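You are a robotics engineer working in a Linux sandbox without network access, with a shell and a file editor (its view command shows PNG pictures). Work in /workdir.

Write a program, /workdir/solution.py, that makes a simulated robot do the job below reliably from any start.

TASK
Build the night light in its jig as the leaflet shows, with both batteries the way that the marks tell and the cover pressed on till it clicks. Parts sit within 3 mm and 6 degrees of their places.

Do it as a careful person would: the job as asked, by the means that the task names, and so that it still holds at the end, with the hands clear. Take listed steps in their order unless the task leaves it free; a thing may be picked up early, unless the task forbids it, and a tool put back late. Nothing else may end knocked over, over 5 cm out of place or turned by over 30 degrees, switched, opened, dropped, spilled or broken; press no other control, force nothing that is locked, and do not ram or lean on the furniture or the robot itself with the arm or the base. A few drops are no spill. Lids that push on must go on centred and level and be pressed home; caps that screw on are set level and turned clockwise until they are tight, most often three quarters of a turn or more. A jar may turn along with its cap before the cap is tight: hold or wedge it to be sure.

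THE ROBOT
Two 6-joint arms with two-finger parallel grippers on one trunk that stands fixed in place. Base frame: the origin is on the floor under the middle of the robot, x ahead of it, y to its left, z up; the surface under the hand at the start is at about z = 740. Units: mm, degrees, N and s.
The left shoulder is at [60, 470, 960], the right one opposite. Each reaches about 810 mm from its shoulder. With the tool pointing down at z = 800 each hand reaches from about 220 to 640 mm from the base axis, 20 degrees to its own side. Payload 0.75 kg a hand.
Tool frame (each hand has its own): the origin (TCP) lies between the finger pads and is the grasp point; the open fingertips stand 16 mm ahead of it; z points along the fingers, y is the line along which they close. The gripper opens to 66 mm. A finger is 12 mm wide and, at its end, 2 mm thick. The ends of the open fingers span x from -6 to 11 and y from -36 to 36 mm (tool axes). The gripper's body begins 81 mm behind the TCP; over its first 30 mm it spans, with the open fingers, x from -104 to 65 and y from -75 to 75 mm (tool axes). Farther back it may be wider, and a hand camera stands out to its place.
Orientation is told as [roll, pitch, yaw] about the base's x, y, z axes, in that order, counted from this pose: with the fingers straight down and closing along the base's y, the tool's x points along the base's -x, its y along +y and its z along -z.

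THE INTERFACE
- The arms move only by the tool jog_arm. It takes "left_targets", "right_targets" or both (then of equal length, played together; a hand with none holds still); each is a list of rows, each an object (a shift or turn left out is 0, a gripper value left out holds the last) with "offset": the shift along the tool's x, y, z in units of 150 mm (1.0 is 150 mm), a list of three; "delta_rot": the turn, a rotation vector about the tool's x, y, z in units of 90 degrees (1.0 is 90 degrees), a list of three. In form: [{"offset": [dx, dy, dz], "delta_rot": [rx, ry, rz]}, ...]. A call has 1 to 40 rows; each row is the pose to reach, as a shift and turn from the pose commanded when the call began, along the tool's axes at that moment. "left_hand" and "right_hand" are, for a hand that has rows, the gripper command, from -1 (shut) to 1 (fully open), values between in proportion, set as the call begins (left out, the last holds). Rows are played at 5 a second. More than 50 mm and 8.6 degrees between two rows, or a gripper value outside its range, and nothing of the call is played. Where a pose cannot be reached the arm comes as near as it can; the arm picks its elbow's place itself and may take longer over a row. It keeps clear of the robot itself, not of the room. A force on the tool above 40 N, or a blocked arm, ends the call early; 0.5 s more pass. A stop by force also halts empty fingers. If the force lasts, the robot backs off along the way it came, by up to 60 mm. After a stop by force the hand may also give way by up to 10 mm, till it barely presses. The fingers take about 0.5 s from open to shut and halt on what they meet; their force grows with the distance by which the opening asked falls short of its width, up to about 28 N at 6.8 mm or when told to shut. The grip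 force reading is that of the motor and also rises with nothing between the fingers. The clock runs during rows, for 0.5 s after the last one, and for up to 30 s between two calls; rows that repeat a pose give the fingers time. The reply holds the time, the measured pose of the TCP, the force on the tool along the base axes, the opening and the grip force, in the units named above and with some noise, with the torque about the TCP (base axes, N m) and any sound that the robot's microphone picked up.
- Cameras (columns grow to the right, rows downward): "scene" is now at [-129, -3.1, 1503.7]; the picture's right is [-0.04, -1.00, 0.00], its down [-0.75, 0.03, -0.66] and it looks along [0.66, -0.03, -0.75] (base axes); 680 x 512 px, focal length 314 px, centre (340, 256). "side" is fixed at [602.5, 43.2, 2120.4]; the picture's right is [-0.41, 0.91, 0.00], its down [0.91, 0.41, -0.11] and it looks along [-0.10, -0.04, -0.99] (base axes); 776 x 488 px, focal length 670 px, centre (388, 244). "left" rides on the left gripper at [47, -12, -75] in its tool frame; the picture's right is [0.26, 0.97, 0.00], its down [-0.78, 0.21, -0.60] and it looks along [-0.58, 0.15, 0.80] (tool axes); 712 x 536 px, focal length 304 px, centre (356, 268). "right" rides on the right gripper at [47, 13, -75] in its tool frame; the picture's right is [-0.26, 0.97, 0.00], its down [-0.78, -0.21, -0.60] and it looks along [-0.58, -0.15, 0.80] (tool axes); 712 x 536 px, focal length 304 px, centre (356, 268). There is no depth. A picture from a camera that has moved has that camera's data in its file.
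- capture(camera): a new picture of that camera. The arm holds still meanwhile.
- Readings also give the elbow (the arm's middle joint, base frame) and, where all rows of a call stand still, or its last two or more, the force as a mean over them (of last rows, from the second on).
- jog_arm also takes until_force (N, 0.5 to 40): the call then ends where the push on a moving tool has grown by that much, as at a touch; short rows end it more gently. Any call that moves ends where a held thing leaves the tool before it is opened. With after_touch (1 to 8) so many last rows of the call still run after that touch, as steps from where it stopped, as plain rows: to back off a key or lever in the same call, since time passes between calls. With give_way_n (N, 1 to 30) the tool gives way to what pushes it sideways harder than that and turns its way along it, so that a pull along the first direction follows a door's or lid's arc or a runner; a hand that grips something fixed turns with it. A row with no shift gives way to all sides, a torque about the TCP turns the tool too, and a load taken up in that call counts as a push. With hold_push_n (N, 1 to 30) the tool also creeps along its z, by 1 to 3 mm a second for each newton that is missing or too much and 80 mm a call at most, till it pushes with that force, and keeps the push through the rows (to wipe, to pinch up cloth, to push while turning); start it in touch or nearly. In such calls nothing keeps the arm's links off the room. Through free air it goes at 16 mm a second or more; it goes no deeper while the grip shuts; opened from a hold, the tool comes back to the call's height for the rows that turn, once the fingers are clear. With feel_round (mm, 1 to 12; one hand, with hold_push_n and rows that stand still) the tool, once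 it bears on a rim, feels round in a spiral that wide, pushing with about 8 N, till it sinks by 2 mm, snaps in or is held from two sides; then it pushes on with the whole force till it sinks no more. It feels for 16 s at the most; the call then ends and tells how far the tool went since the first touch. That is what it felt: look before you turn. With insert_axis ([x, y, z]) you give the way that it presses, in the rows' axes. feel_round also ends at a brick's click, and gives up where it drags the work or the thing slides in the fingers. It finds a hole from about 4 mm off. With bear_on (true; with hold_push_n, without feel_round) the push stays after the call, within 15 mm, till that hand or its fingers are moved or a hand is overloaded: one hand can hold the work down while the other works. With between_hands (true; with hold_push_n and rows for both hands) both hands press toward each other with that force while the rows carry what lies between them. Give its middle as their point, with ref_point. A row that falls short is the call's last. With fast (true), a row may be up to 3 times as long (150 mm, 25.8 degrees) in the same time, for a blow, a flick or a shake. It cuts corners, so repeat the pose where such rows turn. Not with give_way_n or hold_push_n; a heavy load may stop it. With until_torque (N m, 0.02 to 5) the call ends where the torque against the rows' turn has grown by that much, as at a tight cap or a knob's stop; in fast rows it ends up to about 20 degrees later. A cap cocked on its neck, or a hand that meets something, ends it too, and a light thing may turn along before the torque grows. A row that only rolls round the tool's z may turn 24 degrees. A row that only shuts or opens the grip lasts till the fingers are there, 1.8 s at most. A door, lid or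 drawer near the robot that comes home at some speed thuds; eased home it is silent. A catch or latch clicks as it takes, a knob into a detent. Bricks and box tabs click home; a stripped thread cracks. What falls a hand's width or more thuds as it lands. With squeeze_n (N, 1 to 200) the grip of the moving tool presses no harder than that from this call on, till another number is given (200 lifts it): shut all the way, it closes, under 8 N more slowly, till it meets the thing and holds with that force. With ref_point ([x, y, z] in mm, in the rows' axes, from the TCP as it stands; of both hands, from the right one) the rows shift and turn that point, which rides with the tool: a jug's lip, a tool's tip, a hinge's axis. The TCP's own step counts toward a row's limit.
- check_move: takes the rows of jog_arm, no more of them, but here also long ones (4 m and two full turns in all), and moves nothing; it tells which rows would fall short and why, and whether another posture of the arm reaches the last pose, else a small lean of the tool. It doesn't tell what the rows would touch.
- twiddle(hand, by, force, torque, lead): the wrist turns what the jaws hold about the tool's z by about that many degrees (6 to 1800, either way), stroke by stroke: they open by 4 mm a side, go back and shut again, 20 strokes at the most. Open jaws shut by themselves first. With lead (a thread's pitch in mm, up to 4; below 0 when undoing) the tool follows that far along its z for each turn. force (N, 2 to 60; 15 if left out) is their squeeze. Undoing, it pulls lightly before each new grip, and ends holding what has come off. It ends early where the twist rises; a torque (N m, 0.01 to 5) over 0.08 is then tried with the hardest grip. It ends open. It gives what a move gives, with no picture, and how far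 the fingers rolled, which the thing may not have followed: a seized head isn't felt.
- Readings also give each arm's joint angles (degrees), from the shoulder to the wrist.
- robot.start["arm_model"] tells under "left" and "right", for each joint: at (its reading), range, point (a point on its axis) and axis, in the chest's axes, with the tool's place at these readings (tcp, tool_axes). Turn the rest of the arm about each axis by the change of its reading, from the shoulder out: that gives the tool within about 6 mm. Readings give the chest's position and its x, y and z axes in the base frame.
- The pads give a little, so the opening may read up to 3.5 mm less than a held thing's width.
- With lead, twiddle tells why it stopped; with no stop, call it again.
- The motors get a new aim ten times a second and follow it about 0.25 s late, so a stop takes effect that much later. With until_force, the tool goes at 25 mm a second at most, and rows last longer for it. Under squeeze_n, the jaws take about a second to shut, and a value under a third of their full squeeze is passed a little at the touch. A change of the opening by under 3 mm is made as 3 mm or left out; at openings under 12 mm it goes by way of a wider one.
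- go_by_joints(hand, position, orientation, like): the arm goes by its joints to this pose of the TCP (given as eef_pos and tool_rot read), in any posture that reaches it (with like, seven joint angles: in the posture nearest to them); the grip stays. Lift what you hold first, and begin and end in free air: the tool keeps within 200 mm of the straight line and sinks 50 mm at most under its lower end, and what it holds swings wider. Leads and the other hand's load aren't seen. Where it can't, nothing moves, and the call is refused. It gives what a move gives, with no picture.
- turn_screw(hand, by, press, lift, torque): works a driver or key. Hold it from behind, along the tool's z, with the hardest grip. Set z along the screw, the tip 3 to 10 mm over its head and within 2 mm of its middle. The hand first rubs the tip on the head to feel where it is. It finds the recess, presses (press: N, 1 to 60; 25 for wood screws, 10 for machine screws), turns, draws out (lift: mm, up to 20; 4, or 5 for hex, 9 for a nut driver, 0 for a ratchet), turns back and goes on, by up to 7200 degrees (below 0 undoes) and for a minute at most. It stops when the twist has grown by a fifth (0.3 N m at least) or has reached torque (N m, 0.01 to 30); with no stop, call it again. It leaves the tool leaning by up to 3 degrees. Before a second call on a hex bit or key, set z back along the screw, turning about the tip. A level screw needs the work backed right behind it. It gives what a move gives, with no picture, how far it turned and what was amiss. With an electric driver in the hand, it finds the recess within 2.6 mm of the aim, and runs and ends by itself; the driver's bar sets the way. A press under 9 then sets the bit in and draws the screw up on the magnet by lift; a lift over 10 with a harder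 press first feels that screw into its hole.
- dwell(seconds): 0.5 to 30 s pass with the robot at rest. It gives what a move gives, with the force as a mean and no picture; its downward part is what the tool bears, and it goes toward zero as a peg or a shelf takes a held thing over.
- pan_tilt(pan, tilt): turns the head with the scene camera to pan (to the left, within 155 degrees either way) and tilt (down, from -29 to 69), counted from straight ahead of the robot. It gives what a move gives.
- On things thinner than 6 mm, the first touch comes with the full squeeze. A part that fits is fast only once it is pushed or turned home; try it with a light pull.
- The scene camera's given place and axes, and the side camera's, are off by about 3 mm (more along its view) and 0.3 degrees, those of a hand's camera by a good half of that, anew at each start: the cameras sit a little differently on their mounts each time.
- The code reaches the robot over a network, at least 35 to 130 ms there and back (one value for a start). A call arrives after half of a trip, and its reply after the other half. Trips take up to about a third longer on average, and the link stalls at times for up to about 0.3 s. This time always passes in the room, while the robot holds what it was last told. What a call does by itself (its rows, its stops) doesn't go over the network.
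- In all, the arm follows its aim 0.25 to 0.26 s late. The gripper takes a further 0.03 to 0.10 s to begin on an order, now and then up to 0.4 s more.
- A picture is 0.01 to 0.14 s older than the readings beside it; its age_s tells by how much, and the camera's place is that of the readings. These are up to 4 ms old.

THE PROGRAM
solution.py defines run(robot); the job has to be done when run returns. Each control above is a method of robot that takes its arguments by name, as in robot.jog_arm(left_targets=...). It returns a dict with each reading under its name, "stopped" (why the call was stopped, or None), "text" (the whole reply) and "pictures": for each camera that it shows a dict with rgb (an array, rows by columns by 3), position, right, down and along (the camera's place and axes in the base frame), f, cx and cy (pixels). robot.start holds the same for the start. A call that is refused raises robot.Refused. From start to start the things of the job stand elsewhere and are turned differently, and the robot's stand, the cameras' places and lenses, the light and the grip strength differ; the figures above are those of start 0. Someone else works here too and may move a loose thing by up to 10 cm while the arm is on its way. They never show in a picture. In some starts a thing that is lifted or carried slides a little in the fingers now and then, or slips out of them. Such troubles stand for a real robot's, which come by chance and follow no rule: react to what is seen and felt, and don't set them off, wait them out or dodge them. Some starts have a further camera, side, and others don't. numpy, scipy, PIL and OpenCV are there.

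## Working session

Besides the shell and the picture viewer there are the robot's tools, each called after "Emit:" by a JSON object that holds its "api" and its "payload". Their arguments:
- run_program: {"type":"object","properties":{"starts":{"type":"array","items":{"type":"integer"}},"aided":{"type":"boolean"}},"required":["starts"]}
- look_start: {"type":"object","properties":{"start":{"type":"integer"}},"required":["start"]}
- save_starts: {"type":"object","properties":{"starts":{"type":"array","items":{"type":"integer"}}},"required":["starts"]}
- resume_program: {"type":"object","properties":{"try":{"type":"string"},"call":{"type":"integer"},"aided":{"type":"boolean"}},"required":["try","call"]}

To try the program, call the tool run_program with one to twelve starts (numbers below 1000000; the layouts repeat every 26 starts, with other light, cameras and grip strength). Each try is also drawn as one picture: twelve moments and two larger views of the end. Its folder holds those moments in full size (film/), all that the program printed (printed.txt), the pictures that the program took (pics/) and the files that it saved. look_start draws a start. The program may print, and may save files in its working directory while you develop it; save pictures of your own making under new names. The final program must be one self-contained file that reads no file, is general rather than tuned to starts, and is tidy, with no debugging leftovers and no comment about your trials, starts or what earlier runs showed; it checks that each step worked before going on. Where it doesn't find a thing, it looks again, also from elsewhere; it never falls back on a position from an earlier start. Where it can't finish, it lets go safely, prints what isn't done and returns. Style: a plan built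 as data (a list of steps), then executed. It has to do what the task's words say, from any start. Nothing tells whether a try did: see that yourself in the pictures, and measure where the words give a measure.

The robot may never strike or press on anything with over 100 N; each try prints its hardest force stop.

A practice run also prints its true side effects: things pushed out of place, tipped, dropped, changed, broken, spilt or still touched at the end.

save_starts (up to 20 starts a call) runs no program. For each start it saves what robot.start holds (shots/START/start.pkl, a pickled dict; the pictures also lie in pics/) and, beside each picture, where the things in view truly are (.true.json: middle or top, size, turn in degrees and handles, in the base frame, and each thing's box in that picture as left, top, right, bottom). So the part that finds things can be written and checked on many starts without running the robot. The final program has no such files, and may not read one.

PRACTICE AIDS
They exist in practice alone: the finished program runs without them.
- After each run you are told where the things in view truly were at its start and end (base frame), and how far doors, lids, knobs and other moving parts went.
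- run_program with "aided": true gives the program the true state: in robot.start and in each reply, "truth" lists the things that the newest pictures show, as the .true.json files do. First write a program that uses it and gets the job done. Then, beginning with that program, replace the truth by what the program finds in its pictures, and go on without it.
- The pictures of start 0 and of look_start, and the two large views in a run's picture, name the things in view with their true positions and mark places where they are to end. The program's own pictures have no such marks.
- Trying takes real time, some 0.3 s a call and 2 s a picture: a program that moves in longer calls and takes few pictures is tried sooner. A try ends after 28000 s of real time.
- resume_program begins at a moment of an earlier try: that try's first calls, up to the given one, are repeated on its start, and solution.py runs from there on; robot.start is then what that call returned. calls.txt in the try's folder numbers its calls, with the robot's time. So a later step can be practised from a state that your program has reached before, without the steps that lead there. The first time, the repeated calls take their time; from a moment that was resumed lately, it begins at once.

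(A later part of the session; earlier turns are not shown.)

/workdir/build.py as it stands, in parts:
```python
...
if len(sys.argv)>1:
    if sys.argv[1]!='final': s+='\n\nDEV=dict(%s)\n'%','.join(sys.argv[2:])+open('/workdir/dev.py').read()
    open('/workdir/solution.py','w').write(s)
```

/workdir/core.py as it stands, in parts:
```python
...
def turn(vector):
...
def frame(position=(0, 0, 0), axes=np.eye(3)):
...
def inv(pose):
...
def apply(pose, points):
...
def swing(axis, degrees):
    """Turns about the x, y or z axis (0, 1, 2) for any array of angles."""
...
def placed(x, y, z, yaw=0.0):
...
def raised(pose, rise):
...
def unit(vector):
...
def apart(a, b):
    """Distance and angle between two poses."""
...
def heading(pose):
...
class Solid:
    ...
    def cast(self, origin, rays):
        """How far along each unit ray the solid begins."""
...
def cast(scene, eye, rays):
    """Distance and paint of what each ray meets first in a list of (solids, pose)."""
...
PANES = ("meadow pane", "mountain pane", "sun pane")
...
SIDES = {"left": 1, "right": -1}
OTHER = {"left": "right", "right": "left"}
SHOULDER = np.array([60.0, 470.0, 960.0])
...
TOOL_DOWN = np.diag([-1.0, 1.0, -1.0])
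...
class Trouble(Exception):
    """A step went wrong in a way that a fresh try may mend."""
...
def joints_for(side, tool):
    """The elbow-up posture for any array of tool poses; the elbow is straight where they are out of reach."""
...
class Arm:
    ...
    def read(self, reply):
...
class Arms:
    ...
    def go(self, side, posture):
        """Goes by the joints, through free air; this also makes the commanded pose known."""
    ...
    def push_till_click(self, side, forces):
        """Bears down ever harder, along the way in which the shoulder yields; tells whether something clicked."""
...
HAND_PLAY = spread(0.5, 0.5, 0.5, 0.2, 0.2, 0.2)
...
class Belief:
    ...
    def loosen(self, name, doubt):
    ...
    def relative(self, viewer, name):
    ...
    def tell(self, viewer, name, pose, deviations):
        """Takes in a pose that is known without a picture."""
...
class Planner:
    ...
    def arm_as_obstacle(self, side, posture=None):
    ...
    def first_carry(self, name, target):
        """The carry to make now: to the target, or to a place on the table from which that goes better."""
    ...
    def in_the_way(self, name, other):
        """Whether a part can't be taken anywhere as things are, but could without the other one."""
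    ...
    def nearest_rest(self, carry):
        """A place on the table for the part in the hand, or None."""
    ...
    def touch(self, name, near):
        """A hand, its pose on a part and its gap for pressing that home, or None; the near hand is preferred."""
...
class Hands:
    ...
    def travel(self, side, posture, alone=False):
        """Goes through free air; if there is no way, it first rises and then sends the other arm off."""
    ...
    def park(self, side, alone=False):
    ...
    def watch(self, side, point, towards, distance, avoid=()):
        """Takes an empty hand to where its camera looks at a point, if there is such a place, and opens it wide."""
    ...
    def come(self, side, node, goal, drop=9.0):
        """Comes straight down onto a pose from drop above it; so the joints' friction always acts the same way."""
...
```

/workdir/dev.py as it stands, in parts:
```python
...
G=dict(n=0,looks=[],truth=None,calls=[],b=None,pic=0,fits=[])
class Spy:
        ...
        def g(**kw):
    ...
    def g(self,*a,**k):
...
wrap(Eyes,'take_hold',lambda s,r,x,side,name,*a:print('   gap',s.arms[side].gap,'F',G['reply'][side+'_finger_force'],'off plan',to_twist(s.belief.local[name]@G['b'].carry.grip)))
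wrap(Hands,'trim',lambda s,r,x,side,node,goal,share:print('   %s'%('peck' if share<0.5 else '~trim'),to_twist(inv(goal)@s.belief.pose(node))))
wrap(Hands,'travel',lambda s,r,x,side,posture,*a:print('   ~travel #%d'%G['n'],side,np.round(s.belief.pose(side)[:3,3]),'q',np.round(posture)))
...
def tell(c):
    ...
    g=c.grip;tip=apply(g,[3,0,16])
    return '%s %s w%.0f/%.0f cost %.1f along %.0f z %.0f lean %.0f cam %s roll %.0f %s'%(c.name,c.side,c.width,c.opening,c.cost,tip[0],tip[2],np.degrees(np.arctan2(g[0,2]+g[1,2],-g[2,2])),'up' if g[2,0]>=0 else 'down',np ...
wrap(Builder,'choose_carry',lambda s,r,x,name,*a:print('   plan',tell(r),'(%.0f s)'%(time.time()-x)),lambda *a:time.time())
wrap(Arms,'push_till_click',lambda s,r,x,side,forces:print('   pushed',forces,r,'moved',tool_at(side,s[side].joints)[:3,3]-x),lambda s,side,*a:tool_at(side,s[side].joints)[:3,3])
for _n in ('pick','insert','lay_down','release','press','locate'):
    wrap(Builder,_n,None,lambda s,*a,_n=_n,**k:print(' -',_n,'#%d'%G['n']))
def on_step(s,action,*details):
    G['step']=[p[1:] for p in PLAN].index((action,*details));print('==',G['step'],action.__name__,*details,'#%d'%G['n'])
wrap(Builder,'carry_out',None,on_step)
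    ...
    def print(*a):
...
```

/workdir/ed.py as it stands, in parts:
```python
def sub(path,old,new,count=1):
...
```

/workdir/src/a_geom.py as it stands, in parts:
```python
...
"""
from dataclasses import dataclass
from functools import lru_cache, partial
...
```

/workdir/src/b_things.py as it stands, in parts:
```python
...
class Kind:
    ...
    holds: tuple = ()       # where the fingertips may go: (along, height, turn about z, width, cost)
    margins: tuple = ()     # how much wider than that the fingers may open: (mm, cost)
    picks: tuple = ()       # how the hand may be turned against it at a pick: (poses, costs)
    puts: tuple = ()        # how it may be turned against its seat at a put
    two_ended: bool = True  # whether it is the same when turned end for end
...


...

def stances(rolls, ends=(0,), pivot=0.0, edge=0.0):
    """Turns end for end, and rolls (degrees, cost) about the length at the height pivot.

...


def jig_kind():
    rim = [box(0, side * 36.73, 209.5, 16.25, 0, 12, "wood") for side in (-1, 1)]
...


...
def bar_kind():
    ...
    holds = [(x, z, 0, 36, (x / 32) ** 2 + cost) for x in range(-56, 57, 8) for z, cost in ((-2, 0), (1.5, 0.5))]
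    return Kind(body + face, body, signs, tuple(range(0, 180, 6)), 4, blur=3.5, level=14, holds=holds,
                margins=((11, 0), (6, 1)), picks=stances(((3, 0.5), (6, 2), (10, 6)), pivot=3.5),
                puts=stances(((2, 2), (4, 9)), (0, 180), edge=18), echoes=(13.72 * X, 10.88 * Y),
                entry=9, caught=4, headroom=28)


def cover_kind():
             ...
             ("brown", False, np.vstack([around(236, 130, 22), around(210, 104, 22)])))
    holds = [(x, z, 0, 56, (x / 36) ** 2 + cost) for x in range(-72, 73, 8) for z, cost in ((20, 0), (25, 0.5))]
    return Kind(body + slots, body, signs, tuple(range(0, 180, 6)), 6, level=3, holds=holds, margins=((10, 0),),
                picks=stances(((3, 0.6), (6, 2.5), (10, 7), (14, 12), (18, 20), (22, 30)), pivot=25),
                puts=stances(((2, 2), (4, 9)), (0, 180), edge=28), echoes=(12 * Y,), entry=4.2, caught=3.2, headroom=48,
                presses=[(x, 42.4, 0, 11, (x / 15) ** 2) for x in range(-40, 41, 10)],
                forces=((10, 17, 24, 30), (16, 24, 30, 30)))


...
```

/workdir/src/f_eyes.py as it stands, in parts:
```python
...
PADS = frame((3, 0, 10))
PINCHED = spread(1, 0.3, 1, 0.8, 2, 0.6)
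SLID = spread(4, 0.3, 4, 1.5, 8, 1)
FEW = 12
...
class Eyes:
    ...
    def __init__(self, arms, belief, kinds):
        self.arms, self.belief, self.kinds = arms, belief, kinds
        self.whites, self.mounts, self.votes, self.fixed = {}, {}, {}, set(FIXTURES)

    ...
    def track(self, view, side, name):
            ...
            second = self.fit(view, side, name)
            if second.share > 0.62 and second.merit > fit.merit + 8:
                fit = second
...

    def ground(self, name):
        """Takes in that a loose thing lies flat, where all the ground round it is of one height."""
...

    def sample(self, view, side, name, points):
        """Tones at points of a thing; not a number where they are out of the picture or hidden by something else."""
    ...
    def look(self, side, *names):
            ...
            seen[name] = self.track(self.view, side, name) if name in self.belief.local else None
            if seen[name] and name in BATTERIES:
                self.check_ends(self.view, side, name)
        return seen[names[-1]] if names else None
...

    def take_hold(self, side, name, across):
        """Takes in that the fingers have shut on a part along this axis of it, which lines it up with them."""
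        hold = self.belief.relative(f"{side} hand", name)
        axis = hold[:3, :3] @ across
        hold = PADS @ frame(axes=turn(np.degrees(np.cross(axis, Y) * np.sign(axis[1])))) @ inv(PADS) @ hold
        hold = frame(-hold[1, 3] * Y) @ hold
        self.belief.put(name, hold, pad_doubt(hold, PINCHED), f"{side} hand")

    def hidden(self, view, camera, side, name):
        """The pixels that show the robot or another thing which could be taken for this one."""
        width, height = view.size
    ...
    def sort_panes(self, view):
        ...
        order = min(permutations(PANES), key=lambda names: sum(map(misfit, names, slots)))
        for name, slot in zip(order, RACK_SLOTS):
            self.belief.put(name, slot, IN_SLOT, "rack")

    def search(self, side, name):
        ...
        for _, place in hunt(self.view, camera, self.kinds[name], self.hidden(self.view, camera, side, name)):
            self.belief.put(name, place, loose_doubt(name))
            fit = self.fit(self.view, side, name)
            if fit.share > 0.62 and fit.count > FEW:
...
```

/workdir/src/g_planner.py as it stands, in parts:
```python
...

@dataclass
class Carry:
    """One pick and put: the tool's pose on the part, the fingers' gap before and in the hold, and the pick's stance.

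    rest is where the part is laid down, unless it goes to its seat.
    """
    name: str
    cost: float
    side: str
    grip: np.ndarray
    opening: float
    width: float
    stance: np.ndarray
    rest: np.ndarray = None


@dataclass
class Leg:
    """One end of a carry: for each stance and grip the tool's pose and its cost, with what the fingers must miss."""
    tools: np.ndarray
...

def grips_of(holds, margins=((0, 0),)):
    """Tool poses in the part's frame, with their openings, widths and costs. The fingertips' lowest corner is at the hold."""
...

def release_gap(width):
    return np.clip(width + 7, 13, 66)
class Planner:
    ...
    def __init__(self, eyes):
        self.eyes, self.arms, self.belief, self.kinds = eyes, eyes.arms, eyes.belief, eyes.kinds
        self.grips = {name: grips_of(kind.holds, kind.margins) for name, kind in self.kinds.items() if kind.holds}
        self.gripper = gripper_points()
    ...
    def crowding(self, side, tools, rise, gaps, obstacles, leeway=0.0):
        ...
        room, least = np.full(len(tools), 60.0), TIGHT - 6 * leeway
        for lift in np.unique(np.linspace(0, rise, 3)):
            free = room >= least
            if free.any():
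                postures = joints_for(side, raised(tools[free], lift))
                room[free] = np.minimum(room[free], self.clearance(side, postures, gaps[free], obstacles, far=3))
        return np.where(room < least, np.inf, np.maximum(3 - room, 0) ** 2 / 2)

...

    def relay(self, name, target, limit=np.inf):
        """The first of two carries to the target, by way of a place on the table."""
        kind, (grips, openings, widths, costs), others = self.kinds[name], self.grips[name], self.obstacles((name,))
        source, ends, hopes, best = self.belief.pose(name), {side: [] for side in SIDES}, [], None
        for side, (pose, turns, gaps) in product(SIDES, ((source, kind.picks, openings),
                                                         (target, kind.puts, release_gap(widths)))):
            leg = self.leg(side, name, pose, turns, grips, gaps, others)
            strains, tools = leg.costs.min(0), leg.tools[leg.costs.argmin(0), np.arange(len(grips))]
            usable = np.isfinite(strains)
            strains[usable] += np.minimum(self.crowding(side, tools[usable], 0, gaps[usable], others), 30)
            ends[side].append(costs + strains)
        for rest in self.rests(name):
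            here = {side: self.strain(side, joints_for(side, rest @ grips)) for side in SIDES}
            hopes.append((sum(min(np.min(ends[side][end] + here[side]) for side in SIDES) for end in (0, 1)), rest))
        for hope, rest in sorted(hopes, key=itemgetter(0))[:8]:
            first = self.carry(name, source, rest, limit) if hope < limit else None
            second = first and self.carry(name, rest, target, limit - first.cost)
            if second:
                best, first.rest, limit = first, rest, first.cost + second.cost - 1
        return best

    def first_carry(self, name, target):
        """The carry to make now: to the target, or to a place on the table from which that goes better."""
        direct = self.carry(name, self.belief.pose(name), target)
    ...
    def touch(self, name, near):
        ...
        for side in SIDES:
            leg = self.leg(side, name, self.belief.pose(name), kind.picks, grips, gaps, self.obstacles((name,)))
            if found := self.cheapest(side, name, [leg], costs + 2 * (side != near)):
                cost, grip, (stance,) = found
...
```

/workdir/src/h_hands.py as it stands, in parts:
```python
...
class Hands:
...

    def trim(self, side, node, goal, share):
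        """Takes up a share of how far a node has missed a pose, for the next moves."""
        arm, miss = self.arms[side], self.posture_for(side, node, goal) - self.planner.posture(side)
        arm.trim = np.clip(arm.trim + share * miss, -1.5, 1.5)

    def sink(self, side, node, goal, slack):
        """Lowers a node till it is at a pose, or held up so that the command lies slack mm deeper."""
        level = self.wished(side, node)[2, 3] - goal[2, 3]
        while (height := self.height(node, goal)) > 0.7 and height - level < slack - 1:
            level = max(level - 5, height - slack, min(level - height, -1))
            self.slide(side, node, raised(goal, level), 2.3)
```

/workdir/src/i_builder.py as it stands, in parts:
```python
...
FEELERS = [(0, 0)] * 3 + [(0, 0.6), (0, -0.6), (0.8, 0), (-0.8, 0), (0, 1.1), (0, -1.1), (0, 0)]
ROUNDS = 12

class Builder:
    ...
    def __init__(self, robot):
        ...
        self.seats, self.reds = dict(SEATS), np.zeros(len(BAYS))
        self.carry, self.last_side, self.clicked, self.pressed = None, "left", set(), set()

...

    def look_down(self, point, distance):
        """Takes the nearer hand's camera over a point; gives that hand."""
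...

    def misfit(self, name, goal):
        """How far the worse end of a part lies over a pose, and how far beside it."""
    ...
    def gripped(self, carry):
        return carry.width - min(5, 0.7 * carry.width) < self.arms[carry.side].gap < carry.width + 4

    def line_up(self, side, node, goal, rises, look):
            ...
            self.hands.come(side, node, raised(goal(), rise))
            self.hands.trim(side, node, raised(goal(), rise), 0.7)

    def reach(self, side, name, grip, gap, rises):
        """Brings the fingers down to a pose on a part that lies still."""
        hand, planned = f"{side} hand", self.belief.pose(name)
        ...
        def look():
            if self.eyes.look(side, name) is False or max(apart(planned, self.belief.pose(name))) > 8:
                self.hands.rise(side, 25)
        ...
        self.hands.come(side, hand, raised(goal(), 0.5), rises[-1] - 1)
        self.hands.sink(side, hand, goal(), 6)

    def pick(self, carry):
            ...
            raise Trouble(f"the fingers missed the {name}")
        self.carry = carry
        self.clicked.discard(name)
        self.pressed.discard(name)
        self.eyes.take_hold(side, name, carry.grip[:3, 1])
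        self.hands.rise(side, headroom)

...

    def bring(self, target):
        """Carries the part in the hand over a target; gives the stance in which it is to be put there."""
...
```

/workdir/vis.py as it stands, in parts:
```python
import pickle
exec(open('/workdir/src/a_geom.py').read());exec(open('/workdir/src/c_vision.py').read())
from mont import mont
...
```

View /workdir/v/a.png

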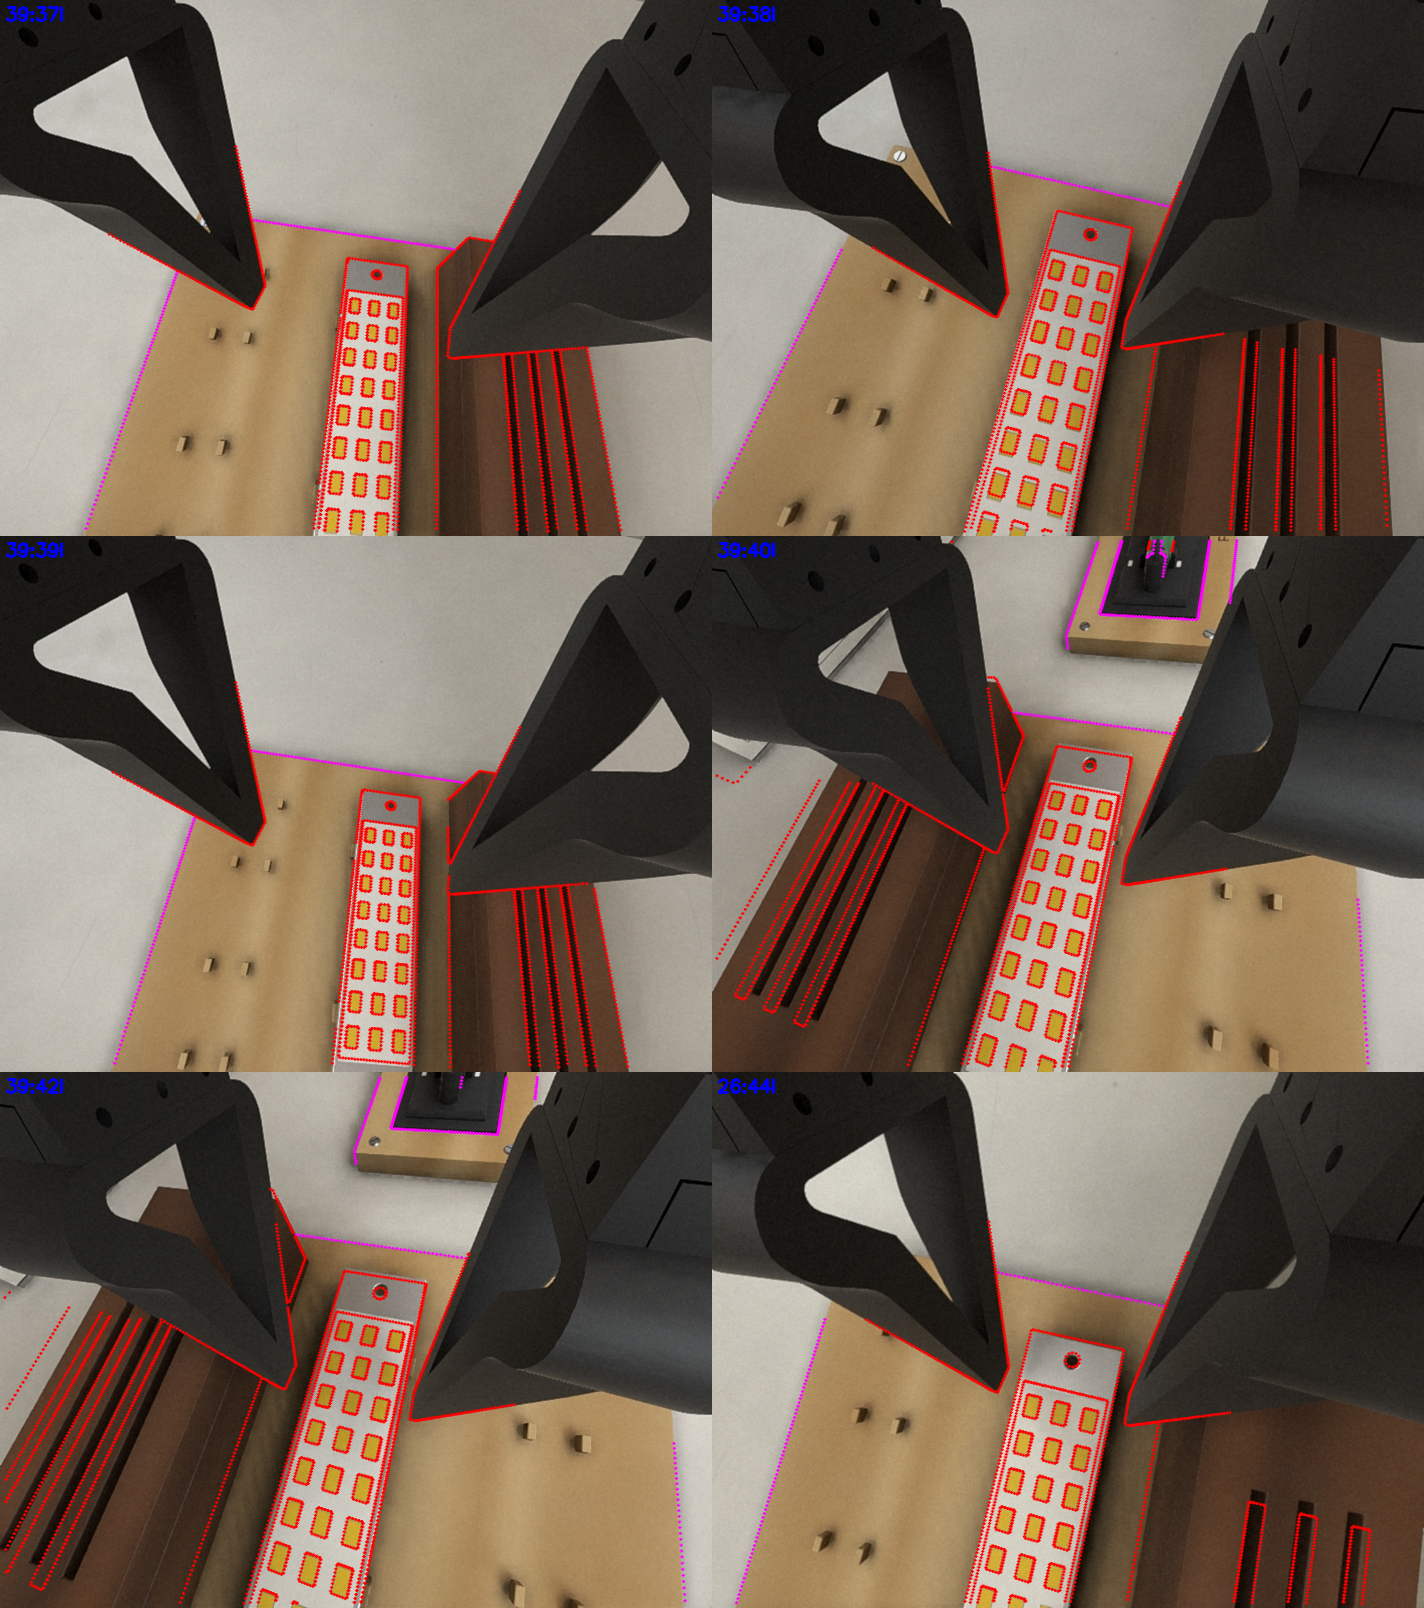

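```bash
cd /workdir && cp -r src old/src2 && cat ed.py && cat > e1.py <<'E'
from ed import *
f='b_things.py'
sub(f,'''    margins: tuple = ()     # how much wider than that the fingers may open: (mm, cost)
''','''    margins: tuple = ()     # how much wider than that the fingers may open: (mm, cost)
    slants: tuple = ()      # how the hand may be rolled against it for a whole carry: (degrees, cost)
''')
span(f,'def stances(','def jig_kind','''def either_way(angles):
    return [(0, 0.0)] + [(sign * angle, cost) for angle, cost in angles for sign in (-1, 1)]


def stances(rolls=(), ends=((0, 0.0),), pivot=0.0, edge=0.0):
    """Turns end for end, and rolls about the length at the height pivot, each as (degrees, cost).

    They lift the part so that a point which lies edge to its side does not sink.
    """
    poses, costs = [], []
    for (end, end_cost), (roll, roll_cost) in product(ends, either_way(rolls)):
        poses.append(placed(0, 0, pivot + edge * np.sin(np.radians(abs(roll))), end) @ swing(0, roll) @ frame(-pivot * Z))
        costs.append(end_cost + roll_cost)
    return np.array(poses), np.array(costs)


''')
sub(f,'''    return Kind(body + face, body, signs, tuple(range(0, 180, 6)), 4, blur=3.5, level=14, holds=holds,
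                margins=((11, 0), (6, 1)), picks=stances(((3, 0.5), (6, 2), (10, 6)), pivot=3.5),
                puts=stances(((2, 2), (4, 9)), (0, 180), edge=18), echoes=(13.72 * X, 10.88 * Y),
''','''    return Kind(body + face, body, signs, tuple(range(-180, 0, 6)), 4, blur=3.5, level=14, holds=holds,
                margins=((11, 0), (6, 1)), slants=((3, 0.4), (6, 1.5), (10, 5)), picks=stances(),
                puts=stances(((2, 2), (4, 9)), ((0, 0), (180, 3)), edge=18), echoes=(13.72 * X, 10.88 * Y),
''')
sub(f,'''for z, cost in ((20, 0), (25, 0.5))]''','''for z, cost in ((20, 0), (27, 0.7))]''')
sub(f,'''                picks=stances(((3, 0.6), (6, 2.5), (10, 7), (14, 12), (18, 20), (22, 30)), pivot=25),
                puts=stances(((2, 2), (4, 9)), (0, 180), edge=28), echoes=(12 * Y,), entry=4.2, caught=3.2, headroom=48,
''','''                slants=((4, 0.7), (8, 3), (13, 8), (18, 16), (23, 28)), picks=stances(),
                puts=stances(((2, 2), (4, 9)), ((0, 0), (180, 0)), edge=28), echoes=(12 * Y,),
                entry=4.2, caught=3.2, headroom=48,
''')
f='g_planner.py'
span(f,'@dataclass\nclass Carry','@dataclass\nclass Leg','''@dataclass
class Carry:
    """One pick and put: the tool's pose on the part, the fingers' gap before and in the hold, and the pick's stance.

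    The part is bound for the pose place on the thing base, or on the table if that is None.
    """
    name: str
    cost: float
    side: str
    grip: np.ndarray
    opening: float
    width: float
    stance: np.ndarray
    base: str = None
    place: np.ndarray = None
    setbacks: int = 0


''')
span(f,'def grips_of','def release_gap','''def grips_of(holds, margins=((0, 0),), slants=()):
    """Tool poses in the part's frame, with their openings, widths and costs. Both fingertips reach down to the hold."""
    grips = []
    rolls = [(swing(0, angle), np.sin(np.radians(abs(angle))), cost) for angle, cost in either_way(slants)]
    for lean, flip in product(LEANS, (0, 180)):
        tool = swing(1, lean) @ frame(axes=TOOL_DOWN) @ swing(2, flip) @ frame((-3, 0, -12))
        tool = raised(tool, -apply(tool, [(-2, 0, 16), (8, 0, 16)])[:, 2].min())
        awkward = (lean / 45) ** 2 + max(-tool[2, 0], 0) * 2.5
        for (along, height, yaw, width, cost), (roll, sine, slant_cost) in product(holds, rolls):
            pose = placed(along, 0, height - sine * width / 2, yaw) @ roll @ tool
            grips += [(pose, width + margin, width, awkward + cost + slant_cost + extra) for margin, extra in margins]
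    return [np.array(column) for column in zip(*grips)]


''')
sub(f,'''        self.grips = {name: grips_of(kind.holds, kind.margins) for name, kind in self.kinds.items() if kind.holds}''',
'''        self.grips = {name: grips_of(kind.holds, kind.margins, kind.slants) for name, kind in self.kinds.items() if kind.holds}''')
sub(f,'''        for lift in np.unique(np.linspace(0, rise, 3)):
            free = room >= least
            if free.any():
                postures = joints_for(side, raised(tools[free], lift))
                room[free] = np.minimum(room[free], self.clearance(side, postures, gaps[free], obstacles, far=3))
''','''        for lift in np.unique(np.linspace(0, rise, 3)):
            free = np.flatnonzero(room >= least)
            for batch in (free[first:first + 200] for first in range(0, len(free), 200)):
                postures = joints_for(side, raised(tools[batch], lift))
                room[batch] = np.minimum(room[batch], self.clearance(side, postures, gaps[batch], obstacles, far=3))
''')
span(f,'    def relay','    def first_carry','''    def relay(self, name, target, limit=np.inf):
        """The first of two carries to the target, by way of a place on the table."""
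        kind, (grips, openings, widths, costs), others = self.kinds[name], self.grips[name], self.obstacles((name,))
        source, rests, hopes, best = self.belief.pose(name), list(self.rests(name)), 0, None
        for pose, turns, gaps in ((source, kind.picks, openings), (target, kind.puts, release_gap(widths))):
            cheapest = np.full(len(rests), np.inf)
            for side in SIDES:
                leg = self.leg(side, name, pose, turns, grips, gaps, others)
                totals = costs + leg.costs.min(0)
                usable = np.argsort(totals)[:min(3000, np.isfinite(totals).sum())]
                tools = leg.tools[leg.costs.argmin(0)[usable], usable]
                totals = totals[usable] + np.minimum(self.crowding(side, tools, 0, gaps[usable], others), 30)
                cheapest = np.minimum(cheapest, [np.min(totals + self.strain(side, joints_for(side, rest @ grips[usable])),
                                                        initial=np.inf) for rest in rests])
            hopes += cheapest
        for hope, rest in sorted(zip(hopes, rests), key=itemgetter(0))[:8]:
            first = self.carry(name, source, rest, limit) if hope < limit else None
            second = first and self.carry(name, rest, target, limit - first.cost)
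            if second:
                best, first.place, limit = first, rest, first.cost + second.cost - 1
        return best

''')
sub(f,'''            leg = self.leg(side, name, self.belief.pose(name), kind.picks, grips, gaps, self.obstacles((name,)))
''','''            leg = self.leg(side, name, self.belief.pose(name), kind.picks, grips, gaps, self.obstacles((name,)))
''')
f='h_hands.py'
span(f,'    def trim(','ENDOFFILE','') if False else None
s=open('src/h_hands.py').read();s=s[:s.index('    def trim(')]+'''    def trim(self, side, node, goal, share):
        """Takes up a share of how far a node lies beside a pose, for the next moves."""
        arm, level = self.arms[side], raised(goal, self.height(node, goal))
        trim = arm.trim + share * (self.posture_for(side, node, level) - self.planner.posture(side))
        arm.trim = trim / max(np.abs(trim).max() / 1.5, 1)

    def sink(self, side, node, goal):
        """Lowers a node till it is at a pose, or till something holds it up."""
        lag = 0.0
        while (height := self.height(node, goal)) > 0.7 and lag < 5:
            step = np.clip(height + 0.5, 2, 4)
            self.slide(side, node, raised(self.wished(side, node), -step), 2.3)
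            gain = height - self.height(node, goal)
            lag = lag + step - gain if gain < step / 2 else 0.0
'''
open('src/h_hands.py','w').write(s)
f='f_eyes.py'
sub(f,'''        self.whites, self.mounts, self.votes, self.fixed = {}, {}, {}, set(FIXTURES)''','''        self.whites, self.mounts, self.votes, self.slots, self.fixed = {}, {}, {}, {}, set(FIXTURES)''')
sub(f,'''            if second.share > 0.62 and second.merit > fit.merit + 8:''','''            if second.share > 0.62 and second.count > (0.9 * fit.count if fit.surprise > 3.5 else 1.15 * fit.count + 4):''')
span(f,'    def ground(','    def sample(','''    def floor(self, name, pose):
        """The heights that a part's origin would have on each bit of the ground under and round it."""
        corners = self.kinds[name].hull[0].corners
        (length, width, _), bottom = corners.max(0) + 5, corners[:, 2].min()
        eye = pose[:3, 3] + 3000 * Z
        rays = unit(apply(pose, grid(np.linspace(-length, length, 45), np.linspace(-width, width, 7), bottom)) - eye)
        others = [(self.kinds[other].hull, self.belief.pose(other)) for other in self.known()
                  if other != name and not self.in_hand(other)]
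        return eye[2] + cast(others + [(ROOM, np.eye(4))], eye, rays)[0] * rays[:, 2] - bottom

    def ground(self, name):
        """Takes in that a loose thing lies flat, where all the ground round it is of one height."""
        pose = self.belief.pose(name)
        heights = self.floor(name, pose)
        flat = placed(*pose[:2, 3], heights.mean(), heading(pose))
        if np.ptp(heights) < 1.5 and max(apart(pose, flat)) < 6:
            self.belief.tell(None, name, flat, (99, 99, 0.4, 0.4, 0.4, 99))

    def settle(self, name, place, camera):
        """Slides a place that was found in a picture along the line of sight, till the part rests on the ground."""
        sight = place[:3, 3] - camera[:3, 3]
        rise = np.clip(np.percentile(self.floor(name, place), 94) - place[2, 3], -16, 30)
        return frame(sight * rise / sight[2]) @ place

''')
sub(f,'''            if seen[name] and name in BATTERIES:
''','''            if seen[name] and name in BATTERIES and self.belief.pose(name)[2, 3] < TABLE_TOP + 18 and not self.in_hand(name):
''')
span(f,'    def take_hold(','    def hidden(','''    def take_hold(self, side, name, across):
        """Takes in that the fingers have shut on a part across this axis of it: they centre it, and turn a thin one."""
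        hold = self.belief.relative(f"{side} hand", name)
        if self.arms[side].gap < 20:
            axis = hold[:3, :3] @ across
            hold = PADS @ frame(axes=turn(np.degrees(np.cross(axis, Y) * np.sign(axis[1])))) @ inv(PADS) @ hold
        hold = hold @ frame(across * (inv(hold) @ PADS)[:3, 3])
        self.belief.put(name, hold, pad_doubt(hold, PINCHED), f"{side} hand")

''')
sub(f,'''        for name, slot in zip(order, RACK_SLOTS):
            self.belief.put(name, slot, IN_SLOT, "rack")''','''        self.slots = dict(zip(order, RACK_SLOTS))
        for name, slot in self.slots.items():
            self.belief.put(name, slot, IN_SLOT, "rack")''')
sub(f,'''            self.belief.put(name, place, loose_doubt(name))
            fit = self.fit''','''            self.belief.put(name, self.settle(name, place, camera), loose_doubt(name))
            fit = self.fit''')
E
python e1.py
```

```text
def sub(path,old,new,count=1):
    path='/workdir/src/'+path;s=open(path).read();assert old in s,(path,old[:60]);open(path,'w').write(s.replace(old,new,count))
def span(path,a,b,new):
    path='/workdir/src/'+path;s=open(path).read();i=s.index(a);j=s.index(b,i) if b else len(s);open(path,'w').write(s[:i]+new+s[j:])
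```

```bash
cd /workdir && cat > e2.py <<'E'
from ed import *
f='f_eyes.py'
sub(f,'PINCHED = spread(1, 0.3, 1, 0.8, 2, 0.6)\nSLID = spread(4, 0.3, 4, 1.5, 8, 1)','PINCHED = spread(1, 0.4, 1, 1, 2, 0.7)\nSLID = spread(4, 0.6, 4, 2, 8, 1.5)')
f='i_builder.py'
sub(f,'ROUNDS = 12','ROUNDS = 20')
sub(f,'''self.carry, self.last_side, self.clicked, self.pressed = None, "left", set(), set()''','''self.carry, self.last_side, self.clicked, self.presses = None, "left", set(), Counter()''')
sub('a_geom.py','from dataclasses','from collections import Counter\nfrom dataclasses')
span(f,'    def look_down(','    def misfit(','''    def look_down(self, point, distance, lean=0.3):
        """Takes the camera of a near hand over a point; gives that hand."""
        side = self.last_side if abs(point[1]) < 60 else "left" if point[1] > 0 else "right"
        outward = unit((point - SHOULDER * [1, SIDES[side], 1]) * [1, 1, 0])
        self.hands.watch(side, point, lean * outward - Z, distance)
        return side

    def inspect(self, name):
        """Looks at a part from close by, and checks that its loose neighbours still lie where they did."""
        if name not in self.belief.local:
            return False
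        if name in PANES:
            side = self.look_down(apply(self.belief.pose(name), 45 * Z), 190, 0.9)
            return self.eyes.look(side, "cover", name)
        side = self.look_down(self.belief.pose(name)[:3, 3], 180)
        seen = self.eyes.look(side, name)
        for other in LOOSE_PARTS:
            if other != name and other in self.belief.local and self.belief.parent[other] is None:
                pose = self.belief.pose(other)
                if self.eyes.track(self.eyes.view, side, other) is False and not self.eyes.search(side, other):
                    self.belief.put(other, pose, loose_doubt(other))
        return seen or self.eyes.search(side, name) and self.eyes.look(side, name)

    def guesses(self, name):
        """Puts a missing part at one likely place after another: a pane in its slots, others where the cameras find them."""
        if name in PANES:
            for base, place in (("rack", self.eyes.slots[name]), self.seats[name]):
                self.belief.put(name, place, IN_SLOT, base)
                yield
            return
        self.eyes.forget(name)
        self.survey((name,))
        yield
        for sign, (x, y) in product(SIDES.values(), SCAN_SPOTS):
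            side = self.look_down(np.array([x, sign * y, TABLE_TOP]), 300)
            self.eyes.look(side)
            self.eyes.search(side, name)
            yield

    def locate(self, name):
        on_jig = name in self.belief.local and self.belief.parent[name] == "jig"
        if not (on_jig and self.look_both("jig", name) or self.inspect(name)):
            self.withdraw()
            if not any(self.inspect(name) for _ in self.guesses(name)):
                raise Trouble(f"the {name} is nowhere to be seen")

    def look_both(self, base, name):
        """Tracks a part and what it is set on, first with the watching hand; tells whether either camera saw it."""
        return any([self.eyes.look(side, base, name) for side in (OTHER[self.last_side], self.last_side)])

    def target(self, base, place):
        return self.belief.pose(base) @ place

''')
sub(f,'< carry.width + 4','< carry.width + 5')
sub(f,'''            if self.eyes.look(side, name) is False or max(apart(planned, self.belief.pose(name))) > 8:''','''            if name in PANES:
                self.eyes.look(side, self.belief.parent[name])
            elif self.eyes.look(side, name) is False or max(apart(planned, self.belief.pose(name))) > 8:''')
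sub(f,'''        """Brings the fingers down to a pose on a part that lies still."""''','''        """Brings the fingers down to a pose on a part that lies still. A pane shows only its edge, so its slot is watched."""''')
sub(f,'self.hands.sink(side, hand, goal(), 6)','self.hands.sink(side, hand, goal())')
sub(f,'''        self.carry = carry
        self.clicked.discard(name)
        self.pressed.discard(name)
        self.eyes.take_hold(side, name, carry.grip[:3, 1])
''','''        self.carry, self.presses[name], carry.width = carry, 0, max(carry.width, self.arms[side].gap)
        self.eyes.take_hold(side, name, np.abs(np.round(carry.grip[:3, 1])))
''')
span(f,'    def bring(',None,'''    def bring(self):
        """Carries the part in the hand over its place; gives the stance in which it is to be put there."""
        name, side, target = self.carry.name, self.carry.side, self.target(self.carry.base, self.carry.place)
        put = self.planner.put(self.carry, target)
        if not put:
            raise Trouble(f"the {name} can't be put down as it is held")
        self.hands.travel(side, self.hands.posture_for(side, name, raised(target @ put[1], self.kinds[name].headroom)))
        self.belief.loosen(name, pad_doubt(self.belief.local[name], SLID) / 4)
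        return put[1]

    def lay_down(self):
        name, side, goal = self.carry.name, self.carry.side, self.carry.place @ self.bring()
        self.line_up(side, name, lambda: goal, (12,), lambda: self.eyes.look(side, name))
        self.hands.come(side, name, raised(goal, 2))
        self.hands.sink(side, name, raised(goal, -8))
        self.release(None)

    def insert(self):
        """Sets the part in the hand lightly on its place, again and again till the guides have it, and lets it go."""
        name, side, base = self.carry.name, self.carry.side, self.carry.base
        kind, stance, clicks = self.kinds[name], self.bring(), self.arms.clicks

        def goal():
            return self.target(base, self.carry.place) @ stance

        def look():
            if not self.look_both(base, name) and base != "rack":
                self.belief.loosen(name, pad_doubt(self.belief.local[name], SLID))
                raise Trouble(f"the {name} can't be seen in the hand")

        avoid = [shape for rise in (0, kind.headroom) for shape in
                 self.planner.arm_as_obstacle(side, self.hands.posture_for(side, name, raised(goal(), rise)))]
        self.hands.watch(OTHER[side], goal()[:3, 3] + kind.entry * Z, np.array([0.35, SIDES[side], -0.75]), 200, avoid)
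        self.line_up(side, name, goal, (kind.headroom - 9, kind.entry + 7), look)
        look()
        for x, y in FEELERS:
            aim = goal() @ frame((x, y, 0))
            self.hands.come(side, name, raised(aim, kind.entry - 3))
            self.hands.sink(side, name, aim)
            if self.arms.clicks > clicks:
                break
            self.hands.trim(side, name, aim, 0.4)
            self.belief.loosen(f"{side} hand", HAND_PLAY)
            self.belief.loosen(name, pad_doubt(self.belief.local[name], PINCHED) / 2)
            look()
            if self.misfit(name, goal())[0] < kind.caught:
                break
        else:
            raise Trouble(f"the {name} does not go into its place")
        if kind.forces and (self.arms.clicks > clicks or self.arms.push_till_click(side, kind.forces[0])):
            self.clicked.add(name)
        self.release(base)

    def set_aside(self):
        """Gives the part in the hand another place to go to: a pane's slot in the rack, or a free part of the table."""
        carry = self.carry
        if carry.name in PANES:
            carry.base, carry.place = self.seats[carry.name] if carry.base == "rack" else ("rack", self.eyes.slots[carry.name])
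        elif (rest := self.planner.nearest_rest(carry)) is not None:
            carry.base, carry.place = None, rest

    def deliver(self):
        """Puts the part in the hand where it is bound. After a setback it is lifted clear, and after two set aside."""
        carry = self.carry
        try:
            self.insert() if carry.base else self.lay_down()
        except Trouble:
            self.steady()
            if self.carry:
                over, beside = self.misfit(carry.name, self.target(carry.base, carry.place))
                if beside < 30 and over < self.kinds[carry.name].headroom:
                    self.hands.rise(carry.side, self.kinds[carry.name].headroom - over)
                carry.setbacks += 1
                if carry.setbacks % 2 == 0:
                    self.set_aside()
            raise

    def press(self, name):
        """Presses a part home with the fingertips."""
        self.presses[name] += 1
        if touch := self.planner.touch(name, self.last_side):
            side, grip, gap = touch
            clicks = self.arms.clicks
            self.reach(side, name, grip, gap, (16, 8))
            if self.arms.clicks > clicks or self.arms.push_till_click(side, self.kinds[name].forces[1]):
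                self.clicked.add(name)
            self.hands.rise(side, self.kinds[name].headroom)
            self.belief.loosen(name, 4 * LET_GO)

    def choose_carry(self, name):
        """The next carry for a part, or for another one that lies in its way."""
        if carry := self.planner.first_carry(name, self.target(*self.seats[name])):
            if carry.place is None:
                carry.base, carry.place = self.seats[name]
            return carry
        for other in LOOSE_PARTS:
            if other in self.belief.local and other not in (name, *self.eyes.fixed) and self.planner.in_the_way(name, other):
                self.locate(other)
                if carry := self.planner.relay(other, self.target(*self.seats[other])):
                    return carry
        raise Trouble(f"neither hand can take the {name} to its seat")

    def seat(self, name):
        """Takes a part one stage nearer to its seat. It is there once it has clicked or is seen there."""
        kind, (base, place) = self.kinds[name], self.seats[name]
        if self.carry:
            self.deliver()
            return False
        if name not in self.clicked:
            self.locate(name)
            over, beside = self.misfit(name, self.target(base, place))
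            if kind.forces and over < kind.caught and beside < 3.5 and self.presses[name] < 2:
                self.press(name)
                return False
            if over > (1.5 if kind.forces else 3) or beside > 3.5:
                self.pick(self.choose_carry(name))
                return False
        self.belief.put(name, place, IN_SLOT if name in PANES else IN_SEAT, base)
        self.eyes.fixed.add(name)
        return True

    def let_go(self):
        if self.carry:
            if self.carry.base not in (None, "rack"):
                self.set_aside()
            self.deliver()
        return not self.carry

    def withdraw(self):
        for side in (OTHER[self.last_side], self.last_side):
            self.hands.park(side)
        return True


PLAN = [("move the arms out of the head camera's view", Builder.make_way),
        ("find the things on the table", Builder.take_stock),
        ("study the jig with the left hand", Builder.study_jig, "left"),
        ("study the jig with the right hand", Builder.study_jig, "right"),
        *[(f"fit the {name}", Builder.seat, name) for name in SEATS],
        ("take the hands clear", Builder.withdraw)]


def run(robot):
    builder = Builder(robot)
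    for index, (_, action, *details) in enumerate(PLAN):
        if reason := builder.carry_out(action, *details):
            builder.carry_out(Builder.let_go)
            builder.carry_out(Builder.withdraw)
            print(f"Stopped because {reason}. Not done: " + "; ".join(step[0] for step in PLAN[index:]))
            return
    print("The night light is built.")
''')
sub(f,'''            self.hands.trim(side, node, raised(goal(), rise), 0.7)''','''            self.hands.trim(side, node, goal(), 0.7)''')
E
python e2.py && python - <<'E'
s=open('/workdir/dev.py').read()
s=s.replace("""'' if c.rest is None else 'REST %s %.0f'%(c.rest[:2,3],heading(c.rest))""","""'' if c.base else 'REST %s %.0f'%(c.place[:2,3],heading(c.place))""")
s=s.replace("np.degrees(np.arcsin(c.stance[2,1])),","np.degrees(np.arcsin(c.stance[2,1]))+np.degrees(np.arcsin(abs(g[2,1]))),")
s=s.replace("""to_twist(inv(goal)@s.belief.pose(node))))""","""to_twist(inv(goal)@s.belief.pose(node))))""")
s=s.replace("""    G['step']=[p[1:] for p in PLAN].index((action,*details));print""","""    G['step']=([p[1:] for p in PLAN]+[(action,*details)]).index((action,*details));print""")
s=s.replace("for _n in ('pick','insert','lay_down','release','press','locate'):","for _n in ('pick','insert','lay_down','release','press','locate','set_aside'):")
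open('/workdir/dev.py','w').write(s)
E
python build.py dev && cat t_plan.py offline.py
```

```text
from offline import *
import sys
for i in map(int,sys.argv[1:]) if sys.argv[1:] else range(26):
    s,arms,b,k,e,p,J=setup(i);print('==',i,J)
    jig=b.pose('jig');t0=time.time()
    bats=sorted([n for n in BATTERIES if n in b.local],key=lambda n:-b.pose(n)[1,3])
    steps=[(n,jig@placed(x,0,25)) for n,x in zip(bats,BAYS)]+[('light bar',jig@placed(0,0,33)),('cover',jig@placed(0,0,12))]+[(n,jig@placed(0,y,42.4)) for n,y in zip(PANES,(-12,0,12))]
    for n,goal in steps:
        if n not in b.local: continue
        src=b.pose(n);c=p.first_carry(n,src,goal);txt=tell(c,p,n)
        if c and c.rest is not None: b.put(n,c.rest,FIXED);c=p.carry(n,c.rest,goal);txt+=' -> '+tell(c,p,n)
        if c is None or c.cost>7 or '->' in txt or len(sys.argv)>1: print('  ',n[:8],src[:3,3],'%.0f'%heading(src),txt)
        b.put(n,goal,FIXED)
    if time.time()-t0>12: print('   time %.1f'%(time.time()-t0))
import pickle,json,time,os
from core import *
np.set_printoptions(precision=1,suppress=True,linewidth=200)
class Fake:
    def __init__(s,start): s.start=start
def truth(i):
    T={}
    for c in('side','scene'):
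        for t in json.load(open(f'/workdir/shots/{i}/pics/000_{c}.true.json'))['things']:
            n=t['name']
            if n=='battery':
                if any(T[k]['centre']==t['centre'] for k in T if k in BATTERIES): continue
                n=BATTERIES[BATTERIES[0] in T]
            T[{'wooden cover':'cover'}.get(n,n)]=t
    return T
def setup(i):
    s=pickle.load(open(f'/workdir/shots/{i}/start.pkl','rb'))
    arms=Arms(Fake(s));b=Belief(arms);k=make_kinds();e=Eyes(arms,b,k);p=Planner(e)
    for side in SIDES: arms[side].joints=PARKED.copy();b.put(side+' camera',frame((47,-12.5*SIDES[side],-75)),MOUNT_ERROR,side+' hand')
    e.update();T=truth(i)
    m=T['mountain pane']['centre'] if 'mountain pane' in T else np.array(T['sun pane']['centre'])-[65,0,0]
    jx,jy=m[0]-10,m[1]+250
    b.put('jig',placed(jx,jy,740,-90),FIXED);b.put('tray',placed(jx+10,jy+260,740,-90),FIXED);b.put('rack',placed(jx+10,jy-250,740,-90),FIXED)
    for n,sl in zip(PANES,RACK_SLOTS): b.put(n,sl,IN_RACK,'rack')
    b.put('light bar',placed(jx+10,jy+260,756,-90),FIXED)
    for n in BATTERIES+('cover',):
        if n not in T: continue
        t=T[n];P=placed(*t['centre'],t['yaw'])
        if n in BATTERIES: t['tilt']=17*(749<t['centre'][2]<754.5)
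        if t['tilt']:
            tr=b.pose('tray');a=[k['tray'].hull[0].clearance(apply(inv(tr),apply(P,[sg*25,0,0]))*[1,1,0]-[0,0,0]) for sg in(-1,1)]
            d=[np.linalg.norm(apply(inv(tr),apply(P,[sg*25,0,0]))[:2]) for sg in(-1,1)]
            P=P@swing(1,t['tilt']*(1 if d[0]<d[1] else -1))
        b.put(n,P@frame((0,0,-21.2*(n=='cover'))),FIXED)
    return s,arms,b,k,e,p,(jx,jy)
def tell(c,p,name):
    if c is None: return 'NONE'
    g=c.grip;tip=apply(g,[3,0,16])
    return '%s w%.0f cost %.1f along %.0f z %.0f lean %.0f cam %s roll %.0f/%.0f %s'%(c.side,c.width,c.cost,tip[0],tip[2],np.degrees(np.arctan2(g[0,2]+g[1,2],-g[2,2])),'up' if g[2,0]>=0 else 'down',np.degrees(np.arcsin(c.pick[2,1])),np.degrees(np.arcsin(c.put[2,1])),'' if c.rest is None else 'REST %s %.0f'%(c.rest[:2,3],heading(c.rest)))
```

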